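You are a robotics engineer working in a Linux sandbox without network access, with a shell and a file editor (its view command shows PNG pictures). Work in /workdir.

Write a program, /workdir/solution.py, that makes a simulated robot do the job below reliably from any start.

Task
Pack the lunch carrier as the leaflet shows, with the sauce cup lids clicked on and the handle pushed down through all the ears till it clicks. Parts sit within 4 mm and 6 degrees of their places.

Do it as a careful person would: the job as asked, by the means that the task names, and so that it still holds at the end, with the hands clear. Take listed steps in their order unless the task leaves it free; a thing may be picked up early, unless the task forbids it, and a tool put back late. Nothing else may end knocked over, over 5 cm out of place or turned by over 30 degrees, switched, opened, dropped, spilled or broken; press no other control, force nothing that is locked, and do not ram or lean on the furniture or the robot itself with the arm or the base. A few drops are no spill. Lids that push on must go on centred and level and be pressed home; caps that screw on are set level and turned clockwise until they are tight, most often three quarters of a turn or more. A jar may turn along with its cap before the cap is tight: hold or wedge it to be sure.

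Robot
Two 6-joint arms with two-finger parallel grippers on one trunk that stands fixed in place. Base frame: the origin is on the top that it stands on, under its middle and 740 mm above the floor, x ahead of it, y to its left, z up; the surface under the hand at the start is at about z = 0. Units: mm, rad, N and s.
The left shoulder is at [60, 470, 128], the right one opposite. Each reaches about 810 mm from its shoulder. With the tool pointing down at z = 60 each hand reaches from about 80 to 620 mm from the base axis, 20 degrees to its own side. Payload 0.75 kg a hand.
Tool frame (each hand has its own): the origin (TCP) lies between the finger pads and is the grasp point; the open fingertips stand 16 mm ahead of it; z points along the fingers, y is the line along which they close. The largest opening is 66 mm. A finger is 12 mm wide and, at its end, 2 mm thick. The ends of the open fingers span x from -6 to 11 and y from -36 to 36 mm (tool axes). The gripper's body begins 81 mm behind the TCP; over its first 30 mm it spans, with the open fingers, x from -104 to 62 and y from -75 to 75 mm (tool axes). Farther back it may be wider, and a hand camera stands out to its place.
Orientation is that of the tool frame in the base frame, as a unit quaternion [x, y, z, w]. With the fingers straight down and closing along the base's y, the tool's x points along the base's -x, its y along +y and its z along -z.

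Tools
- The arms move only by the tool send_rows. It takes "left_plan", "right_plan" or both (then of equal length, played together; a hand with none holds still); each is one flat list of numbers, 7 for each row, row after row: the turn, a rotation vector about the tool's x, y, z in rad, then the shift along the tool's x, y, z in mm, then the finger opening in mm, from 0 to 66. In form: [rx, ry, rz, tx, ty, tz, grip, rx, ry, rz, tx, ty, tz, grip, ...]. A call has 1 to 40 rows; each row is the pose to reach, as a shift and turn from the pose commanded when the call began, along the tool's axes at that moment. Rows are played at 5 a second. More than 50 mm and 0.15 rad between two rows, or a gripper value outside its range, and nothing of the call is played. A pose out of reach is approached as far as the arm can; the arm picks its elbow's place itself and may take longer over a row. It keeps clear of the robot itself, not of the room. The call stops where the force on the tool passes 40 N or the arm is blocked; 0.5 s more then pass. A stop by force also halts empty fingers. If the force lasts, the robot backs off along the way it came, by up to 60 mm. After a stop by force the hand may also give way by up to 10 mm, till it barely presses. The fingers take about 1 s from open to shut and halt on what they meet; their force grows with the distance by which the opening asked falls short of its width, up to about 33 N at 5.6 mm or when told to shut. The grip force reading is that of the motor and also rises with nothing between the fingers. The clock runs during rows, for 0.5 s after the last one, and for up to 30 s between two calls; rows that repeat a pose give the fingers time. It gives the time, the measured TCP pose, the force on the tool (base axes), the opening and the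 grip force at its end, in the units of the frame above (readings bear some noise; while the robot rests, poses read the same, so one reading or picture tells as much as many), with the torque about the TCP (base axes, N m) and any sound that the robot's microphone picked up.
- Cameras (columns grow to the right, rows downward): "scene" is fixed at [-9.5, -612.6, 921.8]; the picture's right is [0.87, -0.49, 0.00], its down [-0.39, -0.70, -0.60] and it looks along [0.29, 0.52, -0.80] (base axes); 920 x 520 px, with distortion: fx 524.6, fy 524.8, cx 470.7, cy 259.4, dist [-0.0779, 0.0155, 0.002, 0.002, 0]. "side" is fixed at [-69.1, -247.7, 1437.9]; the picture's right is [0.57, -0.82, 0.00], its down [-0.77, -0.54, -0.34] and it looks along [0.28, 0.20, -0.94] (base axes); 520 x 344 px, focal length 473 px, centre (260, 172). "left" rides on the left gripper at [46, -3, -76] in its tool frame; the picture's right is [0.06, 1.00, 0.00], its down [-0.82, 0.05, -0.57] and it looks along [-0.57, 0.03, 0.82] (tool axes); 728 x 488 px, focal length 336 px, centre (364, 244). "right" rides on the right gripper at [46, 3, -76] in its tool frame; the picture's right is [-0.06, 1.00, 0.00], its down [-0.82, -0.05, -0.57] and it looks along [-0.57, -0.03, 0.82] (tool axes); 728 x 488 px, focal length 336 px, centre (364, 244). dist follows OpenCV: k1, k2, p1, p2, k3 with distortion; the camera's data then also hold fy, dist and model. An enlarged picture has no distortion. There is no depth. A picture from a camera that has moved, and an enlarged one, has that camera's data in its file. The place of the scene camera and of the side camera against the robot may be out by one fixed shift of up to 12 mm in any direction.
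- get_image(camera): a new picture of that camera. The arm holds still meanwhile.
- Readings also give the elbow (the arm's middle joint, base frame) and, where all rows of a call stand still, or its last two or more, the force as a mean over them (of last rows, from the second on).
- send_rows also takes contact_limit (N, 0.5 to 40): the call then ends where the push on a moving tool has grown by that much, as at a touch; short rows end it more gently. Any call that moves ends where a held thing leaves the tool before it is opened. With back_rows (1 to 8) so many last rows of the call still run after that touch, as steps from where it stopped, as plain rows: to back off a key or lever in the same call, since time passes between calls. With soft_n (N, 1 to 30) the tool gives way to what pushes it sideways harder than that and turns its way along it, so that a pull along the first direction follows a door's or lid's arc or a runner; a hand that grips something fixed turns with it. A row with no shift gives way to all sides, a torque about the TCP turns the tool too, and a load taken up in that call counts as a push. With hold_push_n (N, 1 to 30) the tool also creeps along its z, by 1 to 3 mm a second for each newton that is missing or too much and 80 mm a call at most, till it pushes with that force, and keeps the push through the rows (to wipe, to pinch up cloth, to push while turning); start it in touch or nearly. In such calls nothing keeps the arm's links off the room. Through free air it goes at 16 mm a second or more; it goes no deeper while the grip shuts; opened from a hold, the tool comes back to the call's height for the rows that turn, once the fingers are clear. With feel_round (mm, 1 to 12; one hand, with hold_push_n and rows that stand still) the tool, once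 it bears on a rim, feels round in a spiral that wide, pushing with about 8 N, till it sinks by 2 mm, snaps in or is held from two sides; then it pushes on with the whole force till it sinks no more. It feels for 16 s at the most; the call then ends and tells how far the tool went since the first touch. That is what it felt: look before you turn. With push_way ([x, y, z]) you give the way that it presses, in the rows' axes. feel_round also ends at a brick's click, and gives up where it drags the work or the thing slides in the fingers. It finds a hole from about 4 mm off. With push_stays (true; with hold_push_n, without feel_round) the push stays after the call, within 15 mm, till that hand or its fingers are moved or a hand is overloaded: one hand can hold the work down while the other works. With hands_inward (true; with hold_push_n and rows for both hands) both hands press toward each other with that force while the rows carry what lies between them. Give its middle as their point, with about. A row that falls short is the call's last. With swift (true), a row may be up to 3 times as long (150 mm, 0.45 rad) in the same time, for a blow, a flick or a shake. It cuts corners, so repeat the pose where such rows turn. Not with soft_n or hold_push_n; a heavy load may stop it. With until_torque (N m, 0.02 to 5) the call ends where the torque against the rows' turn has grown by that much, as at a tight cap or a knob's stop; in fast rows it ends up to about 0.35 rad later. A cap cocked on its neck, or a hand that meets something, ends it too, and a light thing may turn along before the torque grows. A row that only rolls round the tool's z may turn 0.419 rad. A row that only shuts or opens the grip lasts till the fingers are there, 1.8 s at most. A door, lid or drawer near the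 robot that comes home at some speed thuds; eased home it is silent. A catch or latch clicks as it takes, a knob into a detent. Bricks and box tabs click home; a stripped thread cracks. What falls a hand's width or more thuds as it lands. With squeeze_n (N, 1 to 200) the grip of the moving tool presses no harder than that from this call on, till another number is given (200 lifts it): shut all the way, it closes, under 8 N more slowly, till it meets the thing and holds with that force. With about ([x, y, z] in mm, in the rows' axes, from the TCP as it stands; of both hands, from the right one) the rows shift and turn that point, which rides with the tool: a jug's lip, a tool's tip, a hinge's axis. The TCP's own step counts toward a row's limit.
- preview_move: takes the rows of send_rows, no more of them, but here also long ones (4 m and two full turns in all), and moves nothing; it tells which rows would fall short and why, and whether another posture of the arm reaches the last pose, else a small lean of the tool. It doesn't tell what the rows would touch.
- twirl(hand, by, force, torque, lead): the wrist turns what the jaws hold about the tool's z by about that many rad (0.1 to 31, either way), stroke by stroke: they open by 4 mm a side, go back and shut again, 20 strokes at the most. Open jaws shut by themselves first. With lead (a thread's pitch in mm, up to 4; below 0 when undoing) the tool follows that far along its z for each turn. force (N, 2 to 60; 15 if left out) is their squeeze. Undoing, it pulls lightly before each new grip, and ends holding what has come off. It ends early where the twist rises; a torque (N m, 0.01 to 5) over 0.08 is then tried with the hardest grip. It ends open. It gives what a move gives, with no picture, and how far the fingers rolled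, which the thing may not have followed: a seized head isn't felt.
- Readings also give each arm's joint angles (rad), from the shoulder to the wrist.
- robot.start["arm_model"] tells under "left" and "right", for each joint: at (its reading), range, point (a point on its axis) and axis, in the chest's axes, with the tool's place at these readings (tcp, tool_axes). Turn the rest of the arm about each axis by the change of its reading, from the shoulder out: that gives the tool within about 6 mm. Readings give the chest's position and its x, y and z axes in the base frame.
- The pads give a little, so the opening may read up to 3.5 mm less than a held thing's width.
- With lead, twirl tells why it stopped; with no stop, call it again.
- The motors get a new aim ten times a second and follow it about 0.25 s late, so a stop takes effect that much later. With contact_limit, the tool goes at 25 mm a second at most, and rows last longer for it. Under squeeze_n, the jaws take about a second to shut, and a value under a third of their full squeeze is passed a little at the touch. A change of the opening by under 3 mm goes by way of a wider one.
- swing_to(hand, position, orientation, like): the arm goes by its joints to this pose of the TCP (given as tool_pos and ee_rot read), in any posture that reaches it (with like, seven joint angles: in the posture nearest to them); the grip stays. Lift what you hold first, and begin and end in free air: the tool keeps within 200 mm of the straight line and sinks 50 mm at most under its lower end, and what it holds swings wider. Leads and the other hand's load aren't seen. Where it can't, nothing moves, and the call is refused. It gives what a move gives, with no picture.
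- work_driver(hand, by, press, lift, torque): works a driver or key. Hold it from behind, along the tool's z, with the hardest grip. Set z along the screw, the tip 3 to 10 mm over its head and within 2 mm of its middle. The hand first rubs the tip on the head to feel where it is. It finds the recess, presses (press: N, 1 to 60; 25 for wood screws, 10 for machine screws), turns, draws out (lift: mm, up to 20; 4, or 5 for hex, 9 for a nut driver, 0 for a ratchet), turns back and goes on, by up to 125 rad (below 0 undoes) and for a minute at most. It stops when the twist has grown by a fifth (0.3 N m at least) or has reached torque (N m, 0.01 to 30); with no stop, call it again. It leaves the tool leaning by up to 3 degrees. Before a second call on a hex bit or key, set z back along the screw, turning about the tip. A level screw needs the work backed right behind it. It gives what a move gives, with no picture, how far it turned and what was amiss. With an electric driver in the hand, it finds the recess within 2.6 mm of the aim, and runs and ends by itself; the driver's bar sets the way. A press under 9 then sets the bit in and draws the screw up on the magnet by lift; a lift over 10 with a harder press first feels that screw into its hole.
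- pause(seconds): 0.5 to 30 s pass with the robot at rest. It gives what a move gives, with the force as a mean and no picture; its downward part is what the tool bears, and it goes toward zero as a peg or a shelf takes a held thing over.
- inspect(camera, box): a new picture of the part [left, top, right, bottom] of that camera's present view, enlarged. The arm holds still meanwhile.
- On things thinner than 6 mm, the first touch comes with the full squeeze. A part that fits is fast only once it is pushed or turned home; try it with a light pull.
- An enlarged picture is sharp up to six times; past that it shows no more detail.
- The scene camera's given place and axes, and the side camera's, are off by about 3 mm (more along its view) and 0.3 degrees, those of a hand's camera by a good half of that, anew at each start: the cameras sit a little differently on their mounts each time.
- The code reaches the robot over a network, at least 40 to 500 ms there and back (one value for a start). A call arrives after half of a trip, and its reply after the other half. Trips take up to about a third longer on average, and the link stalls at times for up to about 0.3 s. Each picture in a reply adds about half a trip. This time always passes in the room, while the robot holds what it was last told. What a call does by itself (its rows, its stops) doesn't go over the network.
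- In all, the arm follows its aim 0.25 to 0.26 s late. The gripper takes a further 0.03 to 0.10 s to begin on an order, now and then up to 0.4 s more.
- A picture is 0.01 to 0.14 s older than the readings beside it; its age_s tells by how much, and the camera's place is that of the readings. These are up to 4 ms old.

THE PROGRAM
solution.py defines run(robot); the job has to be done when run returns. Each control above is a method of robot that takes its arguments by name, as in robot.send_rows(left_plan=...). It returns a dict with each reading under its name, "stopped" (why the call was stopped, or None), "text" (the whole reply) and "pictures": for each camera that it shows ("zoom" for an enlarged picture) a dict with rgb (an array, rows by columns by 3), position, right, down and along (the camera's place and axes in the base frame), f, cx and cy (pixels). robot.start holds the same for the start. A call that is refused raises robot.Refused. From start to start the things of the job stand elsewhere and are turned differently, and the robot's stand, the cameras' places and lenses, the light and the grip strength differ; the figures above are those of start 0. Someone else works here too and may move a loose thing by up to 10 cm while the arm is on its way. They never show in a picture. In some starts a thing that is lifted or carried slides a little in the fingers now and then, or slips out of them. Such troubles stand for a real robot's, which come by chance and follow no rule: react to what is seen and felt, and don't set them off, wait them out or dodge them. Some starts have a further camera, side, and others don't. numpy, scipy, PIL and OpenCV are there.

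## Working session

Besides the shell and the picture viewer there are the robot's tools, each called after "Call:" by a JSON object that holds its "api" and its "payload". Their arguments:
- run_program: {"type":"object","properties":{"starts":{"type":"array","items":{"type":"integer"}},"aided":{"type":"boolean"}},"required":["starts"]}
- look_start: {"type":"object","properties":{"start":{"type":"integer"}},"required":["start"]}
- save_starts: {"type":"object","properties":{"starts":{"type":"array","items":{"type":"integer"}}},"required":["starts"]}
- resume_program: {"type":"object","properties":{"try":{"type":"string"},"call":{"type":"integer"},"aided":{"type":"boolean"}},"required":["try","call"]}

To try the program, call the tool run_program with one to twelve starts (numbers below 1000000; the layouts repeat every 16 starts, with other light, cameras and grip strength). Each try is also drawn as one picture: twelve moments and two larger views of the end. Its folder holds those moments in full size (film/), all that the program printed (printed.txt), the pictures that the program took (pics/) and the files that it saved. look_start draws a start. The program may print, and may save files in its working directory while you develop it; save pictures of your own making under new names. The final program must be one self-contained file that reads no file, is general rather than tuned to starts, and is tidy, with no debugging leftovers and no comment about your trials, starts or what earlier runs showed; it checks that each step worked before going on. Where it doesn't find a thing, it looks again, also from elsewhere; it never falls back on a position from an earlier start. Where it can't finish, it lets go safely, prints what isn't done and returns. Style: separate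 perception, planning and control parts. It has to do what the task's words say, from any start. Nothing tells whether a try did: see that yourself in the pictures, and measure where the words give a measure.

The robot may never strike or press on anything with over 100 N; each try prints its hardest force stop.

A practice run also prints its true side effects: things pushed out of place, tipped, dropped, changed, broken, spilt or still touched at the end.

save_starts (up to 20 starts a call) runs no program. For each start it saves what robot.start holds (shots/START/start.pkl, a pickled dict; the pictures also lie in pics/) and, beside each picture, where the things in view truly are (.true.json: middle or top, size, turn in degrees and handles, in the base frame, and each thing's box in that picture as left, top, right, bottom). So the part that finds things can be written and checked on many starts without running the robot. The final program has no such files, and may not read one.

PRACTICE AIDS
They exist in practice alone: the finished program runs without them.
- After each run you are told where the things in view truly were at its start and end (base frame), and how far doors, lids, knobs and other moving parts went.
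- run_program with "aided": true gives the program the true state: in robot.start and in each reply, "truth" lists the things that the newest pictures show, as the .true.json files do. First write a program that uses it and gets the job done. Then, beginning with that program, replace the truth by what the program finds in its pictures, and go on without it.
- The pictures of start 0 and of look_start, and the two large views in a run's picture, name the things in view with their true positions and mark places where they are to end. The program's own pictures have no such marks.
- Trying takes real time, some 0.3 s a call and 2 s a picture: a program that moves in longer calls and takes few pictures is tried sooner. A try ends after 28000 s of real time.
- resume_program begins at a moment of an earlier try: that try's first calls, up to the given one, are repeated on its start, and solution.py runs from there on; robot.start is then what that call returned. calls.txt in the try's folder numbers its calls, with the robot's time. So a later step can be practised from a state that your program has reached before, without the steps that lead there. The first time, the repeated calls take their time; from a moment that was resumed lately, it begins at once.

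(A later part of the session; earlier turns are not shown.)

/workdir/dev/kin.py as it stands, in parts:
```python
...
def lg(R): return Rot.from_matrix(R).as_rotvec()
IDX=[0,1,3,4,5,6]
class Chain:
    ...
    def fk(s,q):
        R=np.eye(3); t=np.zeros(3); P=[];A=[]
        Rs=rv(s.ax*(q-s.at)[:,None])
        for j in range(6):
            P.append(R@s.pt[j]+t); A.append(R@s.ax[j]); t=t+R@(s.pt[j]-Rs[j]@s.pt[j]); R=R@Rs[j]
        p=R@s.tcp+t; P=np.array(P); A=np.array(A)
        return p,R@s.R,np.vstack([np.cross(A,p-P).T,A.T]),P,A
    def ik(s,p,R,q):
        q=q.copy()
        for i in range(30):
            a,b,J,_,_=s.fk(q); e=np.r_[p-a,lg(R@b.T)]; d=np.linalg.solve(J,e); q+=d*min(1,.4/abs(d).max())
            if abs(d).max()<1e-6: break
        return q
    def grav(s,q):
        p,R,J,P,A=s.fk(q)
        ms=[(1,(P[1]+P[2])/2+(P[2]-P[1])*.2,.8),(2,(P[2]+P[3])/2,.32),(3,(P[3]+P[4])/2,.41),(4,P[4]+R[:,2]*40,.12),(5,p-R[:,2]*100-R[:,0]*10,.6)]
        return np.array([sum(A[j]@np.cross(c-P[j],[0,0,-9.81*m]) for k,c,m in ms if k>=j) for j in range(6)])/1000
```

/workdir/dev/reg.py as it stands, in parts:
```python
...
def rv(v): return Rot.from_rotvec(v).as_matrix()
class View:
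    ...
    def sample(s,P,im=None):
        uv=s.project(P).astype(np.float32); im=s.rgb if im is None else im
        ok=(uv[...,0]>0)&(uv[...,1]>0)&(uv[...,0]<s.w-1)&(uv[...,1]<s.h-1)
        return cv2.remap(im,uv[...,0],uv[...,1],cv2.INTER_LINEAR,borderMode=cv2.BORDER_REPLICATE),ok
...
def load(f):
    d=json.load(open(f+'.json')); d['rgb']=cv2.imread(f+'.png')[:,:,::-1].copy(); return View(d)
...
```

View /workdir/view/a.png

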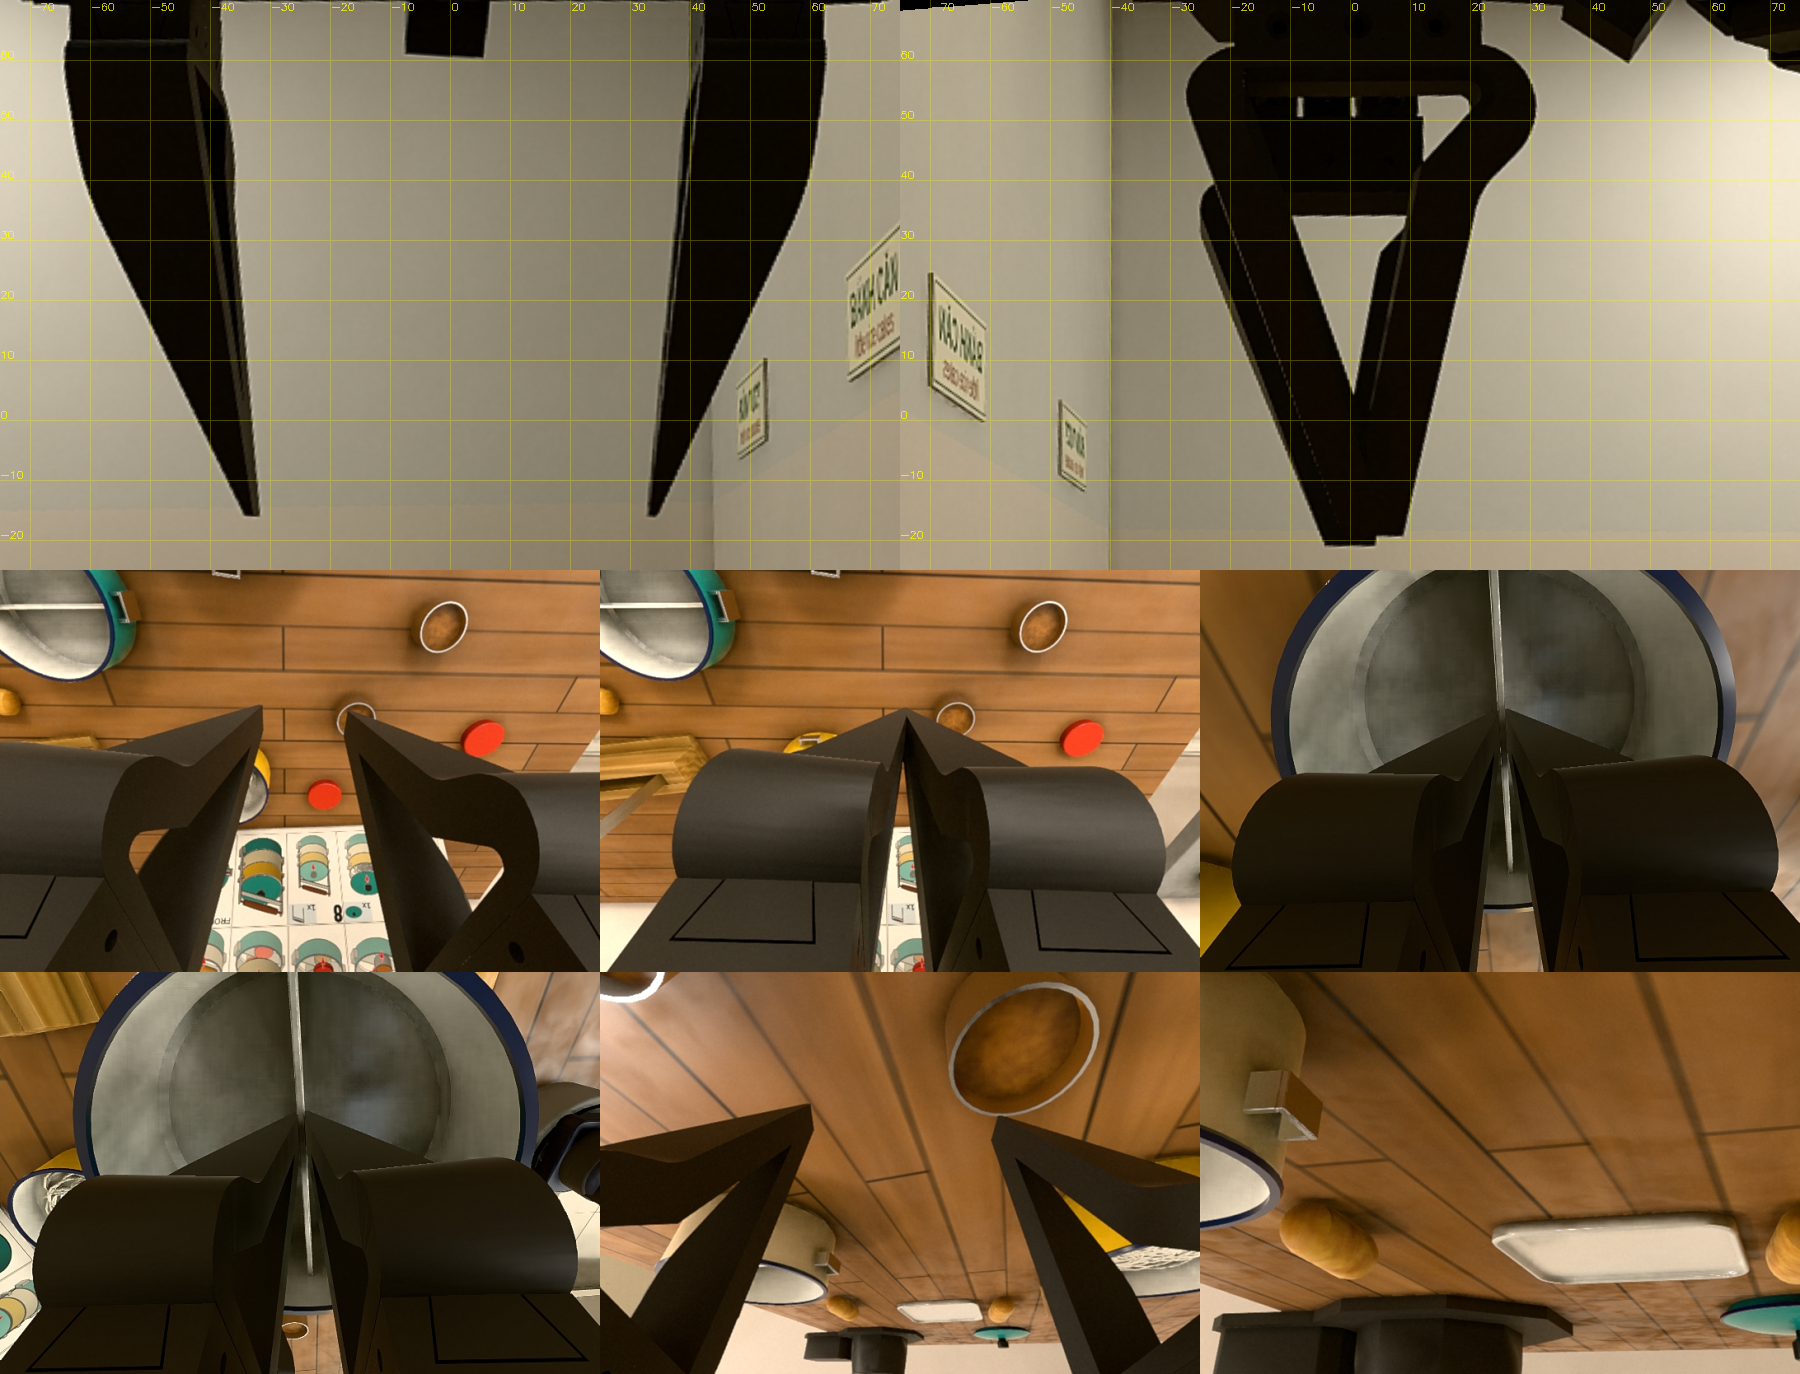

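```bash
cd /workdir; cat > dev/a13.py <<'E'
import sys; sys.path.insert(0,'dev')
from reg import *
from kin import *
np.set_printoptions(suppress=True,linewidth=200,precision=2)
D=pickle.load(open('runs/003_start0/log.pkl','rb')); log=[e for e in D['log'] if e['tag']=='rand']
vs,zs,sv=pickle.load(open('dev/views0.pkl','rb'))
for side in ('left','right'):
    C=Chain(D['start']['arm_model'][side]); E=[(e,v) for e,v in zip(log,vs) if e['side']==side]
    mt=np.mean([e['R'].T@(v.t0-e['p']) for e,v in E],0); mR=Rot.from_matrix([e['R'].T@v.R0 for e,v in E]).mean().as_matrix(); print(mt,mR.T.round(4).tolist())
    Q=[C.ik(v.t0-v.R0@mR.T@mt,v.R0@mR.T,e['q'][IDX]) for e,v in E]; G=[C.grav(q) for q in Q]
    sd=np.r_[[.03]*6,[.01]*6,[2]*3,[.004]*3,5,5,1,.003,.003,.005]
    def res(x):
        o=[]
        for (e,v),q,g in zip(E,Q,G):
            p,R=C.fk(q+x[:6]+x[6:12]*g)[:2]; B=rv(x[21:24]); t=B@(p+R@(mt+x[12:15])-C.pt[0])+C.pt[0]+x[18:21]; Rc=B@R@rv(x[15:18])@mR
            o.append(np.r_[(v.t-t)/.2,lg(v.R@Rc.T)/.0005])
        return np.r_[np.ravel(o),x/sd]
    s=least_squares(res,0*sd,x_scale=sd,loss='soft_l1'); x=s.x; d=np.degrees
    print(side,'off',d(x[:6]),'sag',d(x[6:12]),'mount',x[12:15],d(x[15:18]),'base',x[18:21],d(x[21:]))
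    r=s.fun[:-len(sd)].reshape(-1,6)
    if side=='right':
        for a,g in zip(r,G): print(a[:3]*.2,d(a[3:]*.0005),g[1:])
    print(r.std(0))
E
python3 dev/a13.py
```

```text
[ 46.74  -2.74 -75.5 ] [[0.0602, 0.9982, -0.0], [-0.8169, 0.0492, -0.5747], [-0.5736, 0.0346, 0.8184]]
left off [ 0.11 -0.03  0.13 -0.43 -0.21 -1.38] sag [-0.    0.01 -0.02  0.16  0.1   0.03] mount [-0.43 -1.55  0.49] [-0.05 -0.03  0.03] base [ 0.38 -3.74  1.32] [ 0.  0. -0.]
[0.49 0.55 0.63 0.42 0.54 0.45]
[ 46.46   2.64 -75.34] [[-0.0593, 0.9982, -0.0004], [-0.8167, -0.0487, -0.5749], [-0.5739, -0.0337, 0.8182]]
right off [-0.19  0.25  0.66  1.74  2.13 -2.29] sag [-0.    0.02 -0.09 -0.1   0.17  0.11] mount [ 0.04 -0.59  1.3 ] [ 0.26 -0.2  -0.02] base [ 9.91 -6.94  0.75] [ 0.18 -0.53 -0.  ]
[-0.23  0.2   0.01] [-0.02  0.01 -0.01] [2.77 3.58 0.03 0.19 0.01]
[-0.02 -0.29  0.09] [ 0.01 -0.01 -0.01] [ 0.51  3.56 -0.05  0.22 -0.02]
[ 0.05 -0.01  0.03] [ 0.03  0.02 -0.01] [0.99 3.65 0.04 0.24 0.01]
[ 0.04 -0.08 -0.31] [0.05 0.   0.02] [ 0.33  3.68 -0.03  0.24 -0.01]
[-0.1  -0.04 -0.12] [-0.01  0.    0.01] [2.67 3.52 0.06 0.15 0.01]
[0.03 0.04 0.18] [-0.01  0.01  0.01] [5.44 3.59 0.   0.15 0.  ]
[ 0.06 -0.05  0.04] [ 0.03 -0.01 -0.  ] [5.38 3.53 0.05 0.1  0.01]
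[ 0.18 -0.   -0.05] [0.02 0.02 0.03] [ 2.65  3.4  -0.03  0.09 -0.  ]
[-0.02 -0.05 -0.06] [-0.02  0.   -0.01] [ 3.99  3.57 -0.02  0.16 -0.  ]
[-0.02  0.1   0.13] [-0.01  0.01  0.01] [ 3.59  3.54 -0.04  0.1  -0.  ]
[0.08 0.29 0.19] [-0.02  0.05 -0.01] [1.52 3.67 0.03 0.23 0.01]
[ 0.01 -0.02 -0.17] [-0.03 -0.02 -0.03] [1.65 3.49 0.05 0.09 0.01]
[-0.11 -0.08 -0.28] [-0.   -0.02  0.02] [ 2.61  3.37 -0.04  0.05 -0.  ]
[-0.09  0.39  0.04] [-0.01 -0.02 -0.  ] [4.96 3.58 0.03 0.24 0.01]
[0.16 0.05 0.15] [-0.01 -0.03 -0.01] [ 4.36  3.44 -0.03  0.15 -0.  ]
[-0.05 -0.45 -0.02] [ 0.02 -0.03 -0.  ] [0.97 3.62 0.03 0.23 0.01]
[0.5  0.97 0.73 0.79 0.73 0.5 ]
```

Call:
{"api": "save_starts", "payload": {"starts": [16,17,18,19,20,21,22,23,24,25,26,27,1004,1005,1006,1007]}}

```text
shots/16: start.pkl, pics/000_scene.true.json, pics/000_right.true.json, pics/000_left.true.json, pics/000_side.true.json
shots/17: start.pkl, pics/000_scene.true.json, pics/000_right.true.json, pics/000_left.true.json, pics/000_side.true.json
shots/18: start.pkl, pics/000_scene.true.json, pics/000_right.true.json, pics/000_left.true.json, pics/000_side.true.json
shots/19: start.pkl, pics/000_scene.true.json, pics/000_right.true.json, pics/000_left.true.json, pics/000_side.true.json
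shots/20: start.pkl, pics/000_scene.true.json, pics/000_right.true.json, pics/000_left.true.json, pics/000_side.true.json
shots/21: start.pkl, pics/000_scene.true.json, pics/000_right.true.json, pics/000_left.true.json, pics/000_side.true.json
shots/22: start.pkl, pics/000_scene.true.json, pics/000_right.true.json, pics/000_left.true.json, pics/000_side.true.json
shots/23: start.pkl, pics/000_scene.true.json, pics/000_right.true.json, pics/000_left.true.json, pics/000_side.true.json
shots/24: start.pkl, pics/000_scene.true.json, pics/000_right.true.json, pics/000_left.true.json, pics/000_side.true.json
shots/25: start.pkl, pics/000_scene.true.json, pics/000_right.true.json, pics/000_left.true.json, pics/000_side.true.json
shots/26: start.pkl, pics/000_scene.true.json, pics/000_right.true.json, pics/000_left.true.json, pics/000_side.true.json
shots/27: start.pkl, pics/000_scene.true.json, pics/000_right.true.json, pics/000_left.true.json, pics/000_side.true.json
shots/1004: start.pkl, pics/000_scene.true.json, pics/000_right.true.json, pics/000_left.true.json, pics/000_side.true.json
shots/1005: start.pkl, pics/000_scene.true.json, pics/000_right.true.json, pics/000_left.true.json, pics/000_side.true.json
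shots/1006: start.pkl, pics/000_scene.true.json, pics/000_right.true.json, pics/000_left.true.json, pics/000_side.true.json
shots/1007: start.pkl, pics/000_scene.true.json, pics/000_right.true.json, pics/000_left.true.json, pics/000_side.true.json
```

```bash
cd /workdir; cat > dev/a14.py <<'E'
import sys,glob,os; sys.path.insert(0,'dev')
from reg import *
np.set_printoptions(suppress=True,linewidth=200,precision=2)
S={}
for s in sorted(int(x) for x in os.listdir('shots')):
    D=pickle.load(open(f'shots/{s}/start.pkl','rb'))
    if s>15:
        v=View(D['pictures']['left']); R=np.array(D['arm_model']['left']['tool_axes']).T
        print(s,len(D['pictures']),D['pictures']['scene']['position'],D['pictures']['scene']['f'],v.f,R.T@(v.t-D['left_tool_pos']),(R.T@v.R)[:,2]*10,[t['centre'][:2] for t in json.load(open(f'shots/{s}/pics/000_scene.true.json'))['things'][:2]])
    for c,p in D['pictures'].items():
        if c=='side': continue
        v=View(p); X,Y=np.meshgrid(np.arange(0,750,5.),np.arange(-600,500,5.)); im,ok=v.sample(np.stack([X,Y,0*X],-1)); l=np.log(im[ok]+8.)
        a=l[:,0]-l[:,1]; b=l[:,1]-l[:,2]; m=(a>.2)&(a<.75)&(b>.4)&(l[:,0]>3.9); w=np.median(l[m],0)
        f=lambda l:np.array([l[0]-l[1],l[1]-l[2],l[1]])
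        S.setdefault('wood'+c[0],[]).append(f(w))
        if c!='scene': continue
        L=np.log(v.rgb+8.)-w
        for t in json.load(open(f'shots/{s}/pics/000_{c}.true.json'))['things']:
            x0,y0,x1,y1=t['box']; B=L[y0:y1,x0:x1].reshape(-1,3); cx,cy=(x0+x1)//2,(y0+y1)//2
            if t['name'] in('spring roll','sauce cup lid','square dish'): S.setdefault(t['name'],[]).append(f(np.median(L[cy-3:cy+2,cx-2:cx+3].reshape(-1,3),0)))
            key={'tin lid':(B[:,1]-B[:,0],50),'cream tin':(B[:,2]-B[:,1],96),'yellow tin':(B[:,1]-B[:,2],90),'teal tin':(B[:,1]-B[:,0],92),'sauce cup':(B[:,2],92),'carrier handle':(B[:,0]-B[:,1],94),'handle holder':(2*B[:,1]-B[:,0]-B[:,2],75)}.get(t['name'])
            if key: S.setdefault(t['name'],[]).append(f(np.median(B[key[0]>=np.percentile(*key)],0)))
for k,a in S.items():
    a=np.array(a); print('%-15s'%k,'R-G',np.percentile(a[:,0],[0,10,50,90,100]),'G-B',np.percentile(a[:,1],[0,10,50,90,100]),'G',np.percentile(a[:,2],[0,10,50,90,100]))
E
python3 dev/a14.py
```

```text
Traceback (most recent call last):
  File "/workdir/dev/a14.py", line 19, in <module>
    x0,y0,x1,y1=t['box']; B=L[y0:y1,x0:x1].reshape(-1,3); cx,cy=(x0+x1)//2,(y0+y1)//2
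                ~^^^^^^^
KeyError: 'box'
```

```bash
cd /workdir; sed -i "s/            x0,y0,x1,y1=t\['box'\]/            if 'box' not in t: continue\n            x0,y0,x1,y1=t['box']/" dev/a14.py; python3 dev/a14.py
```

```text
16 4 [  59.5 -589.9  962.2] 509.6 335.9 [ 46.33  -2.71 -75.37] [-5.73  0.34  8.19] [[260.0, -72.0], [165.0, 95.0]]
17 4 [ 91.2 703.5 889.6] 568.8 335.9 [ 46.11  -2.25 -75.23] [-5.74  0.37  8.18] [[278.0, 42.0], [198.0, 241.0]]
18 4 [ -92.1 -487.7  918.2] 553.5 335.9 [ 46.41  -3.15 -75.6 ] [-5.73  0.32  8.19] [[261.0, -38.0], [95.0, 154.0]]
19 4 [-308.5  959.5 1417.8] 664.7 335.9 [ 46.34  -2.4  -75.49] [-5.74  0.35  8.18] [[288.0, -77.0], [193.0, 148.0]]
20 4 [174.6 792.3 664.6] 664.7 335.9 [ 46.64  -2.93 -75.37] [-5.75  0.35  8.18] [[243.0, -42.0], [219.0, 134.0]]
21 4 [ 670.3 -730.1  765.8] 481.8 335.9 [ 46.34  -2.27 -75.7 ] [-5.74  0.33  8.18] [[286.0, -76.0], [167.0, 138.0]]
22 4 [652.4 689.6 767.9] 538.3 335.9 [ 46.55  -2.26 -75.3 ] [-5.73  0.35  8.19] [[260.0, -72.0], [183.0, 162.0]]
23 4 [155.2 607.6 929.5] 475.5 335.9 [ 46.33  -3.19 -75.44] [-5.74  0.35  8.18] [[181.0, -75.0], [163.0, 140.0]]
24 4 [-111.7 -547.2  964.7] 586.1 335.9 [ 46.5   -3.13 -75.61] [-5.75  0.35  8.18] [[163.0, -78.0], [151.0, 106.0]]
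25 4 [-406.2 1094.6 1351.1] 664.7 335.9 [ 46.46  -2.97 -75.26] [-5.72  0.34  8.19] [[225.0, -68.0], [181.0, 121.0]]
26 4 [-166.3 -500.9  907.2] 617.1 335.9 [ 46.68  -3.14 -75.45] [-5.75  0.34  8.18] [[281.0, -92.0], [248.0, 104.0]]
27 4 [-594.1 -744.6 1014.5] 664.7 335.9 [ 46.83  -3.05 -74.94] [-5.73  0.33  8.19] [[224.0, -47.0], [125.0, 151.0]]
1004 4 [-395.5 1217.6 1253.5] 664.7 335.9 [ 46.32  -2.5  -75.48] [-5.73  0.33  8.19] [[206.0, -64.0], [180.0, 123.0]]
1005 4 [-111.1 -666.   801.7] 646.2 335.9 [ 46.87  -2.53 -75.26] [-5.74  0.33  8.18] [[230.0, -63.0], [293.0, 119.0]]
1006 4 [ -56.  -507.   977.3] 554.4 335.9 [ 46.29  -3.07 -75.46] [-5.73  0.35  8.19] [[227.0, -20.0], [171.0, 169.0]]
1007 4 [ 522.5 -602.2  855.9] 512.5 335.9 [ 46.55  -2.94 -75.39] [-5.75  0.35  8.18] [[220.0, 35.0], [221.0, 222.0]]
woods           R-G [0.34 0.37 0.42 0.47 0.49] G-B [0.63 0.76 0.9  1.02 1.1 ] G [4.06 4.13 4.2  4.32 4.44]
teal tin        R-G [-2.46 -2.34 -2.03 -1.65 -0.81] G-B [-0.94 -0.83 -0.73 -0.55 -0.43] G [-0.31 -0.25 -0.02  0.21  0.33]
cream tin       R-G [-0.48 -0.37 -0.34 -0.28 -0.26] G-B [-1.28 -1.11 -0.92 -0.74 -0.67] G [-1.21 -0.84 -0.33  0.5   0.66]
yellow tin      R-G [-0.17 -0.13 -0.12 -0.07 -0.04] G-B [1.16 1.21 1.47 1.76 1.9 ] G [-0.02  0.06  0.35  0.48  0.66]
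tin lid         R-G [-2.19 -2.08 -1.88 -1.62 -0.44] G-B [-0.95 -0.89 -0.81 -0.67 -0.57] G [-1.61  0.29  0.35  0.39  0.41]
sauce cup       R-G [-0.35 -0.22 -0.17 -0.12 -0.02] G-B [-0.71 -0.65 -0.56 -0.42 -0.13] G [-0.13  0.09  0.28  0.46  0.83]
spring roll     R-G [-0.13 -0.1  -0.06 -0.02  0.01] G-B [-0.16  0.07  0.31  0.46  0.56] G [-0.03  0.37  0.46  0.63  0.67]
sauce cup lid   R-G [0.58 0.86 0.94 0.99 1.03] G-B [-0.55 -0.18 -0.01  0.11  0.19] G [-0.85 -0.53 -0.46 -0.39  0.  ]
carrier handle  R-G [0.14 0.17 0.2  0.26 0.31] G-B [-0.65 -0.04  0.16  0.39  0.57] G [-1.62 -0.66 -0.42 -0.34 -0.24]
square dish     R-G [-0.4  -0.39 -0.37 -0.3  -0.18] G-B [-0.96 -0.91 -0.79 -0.59 -0.18] G [-1.05 -0.03  0.89  0.94  1.07]
handle holder   R-G [-0.1  -0.04 -0.02 -0.01  0.  ] G-B [-0.41  0.48  0.58  0.66  0.68] G [-0.81 -0.37 -0.19 -0.14 -0.1 ]
woodr           R-G [0.34 0.38 0.41 0.45 0.5 ] G-B [0.55 0.64 0.74 0.86 0.92] G [4.22 4.33 4.43 4.58 4.62]
woodl           R-G [0.36 0.36 0.39 0.43 0.46] G-B [0.55 0.62 0.71 0.88 0.97] G [4.26 4.35 4.49 4.61 4.69]
```

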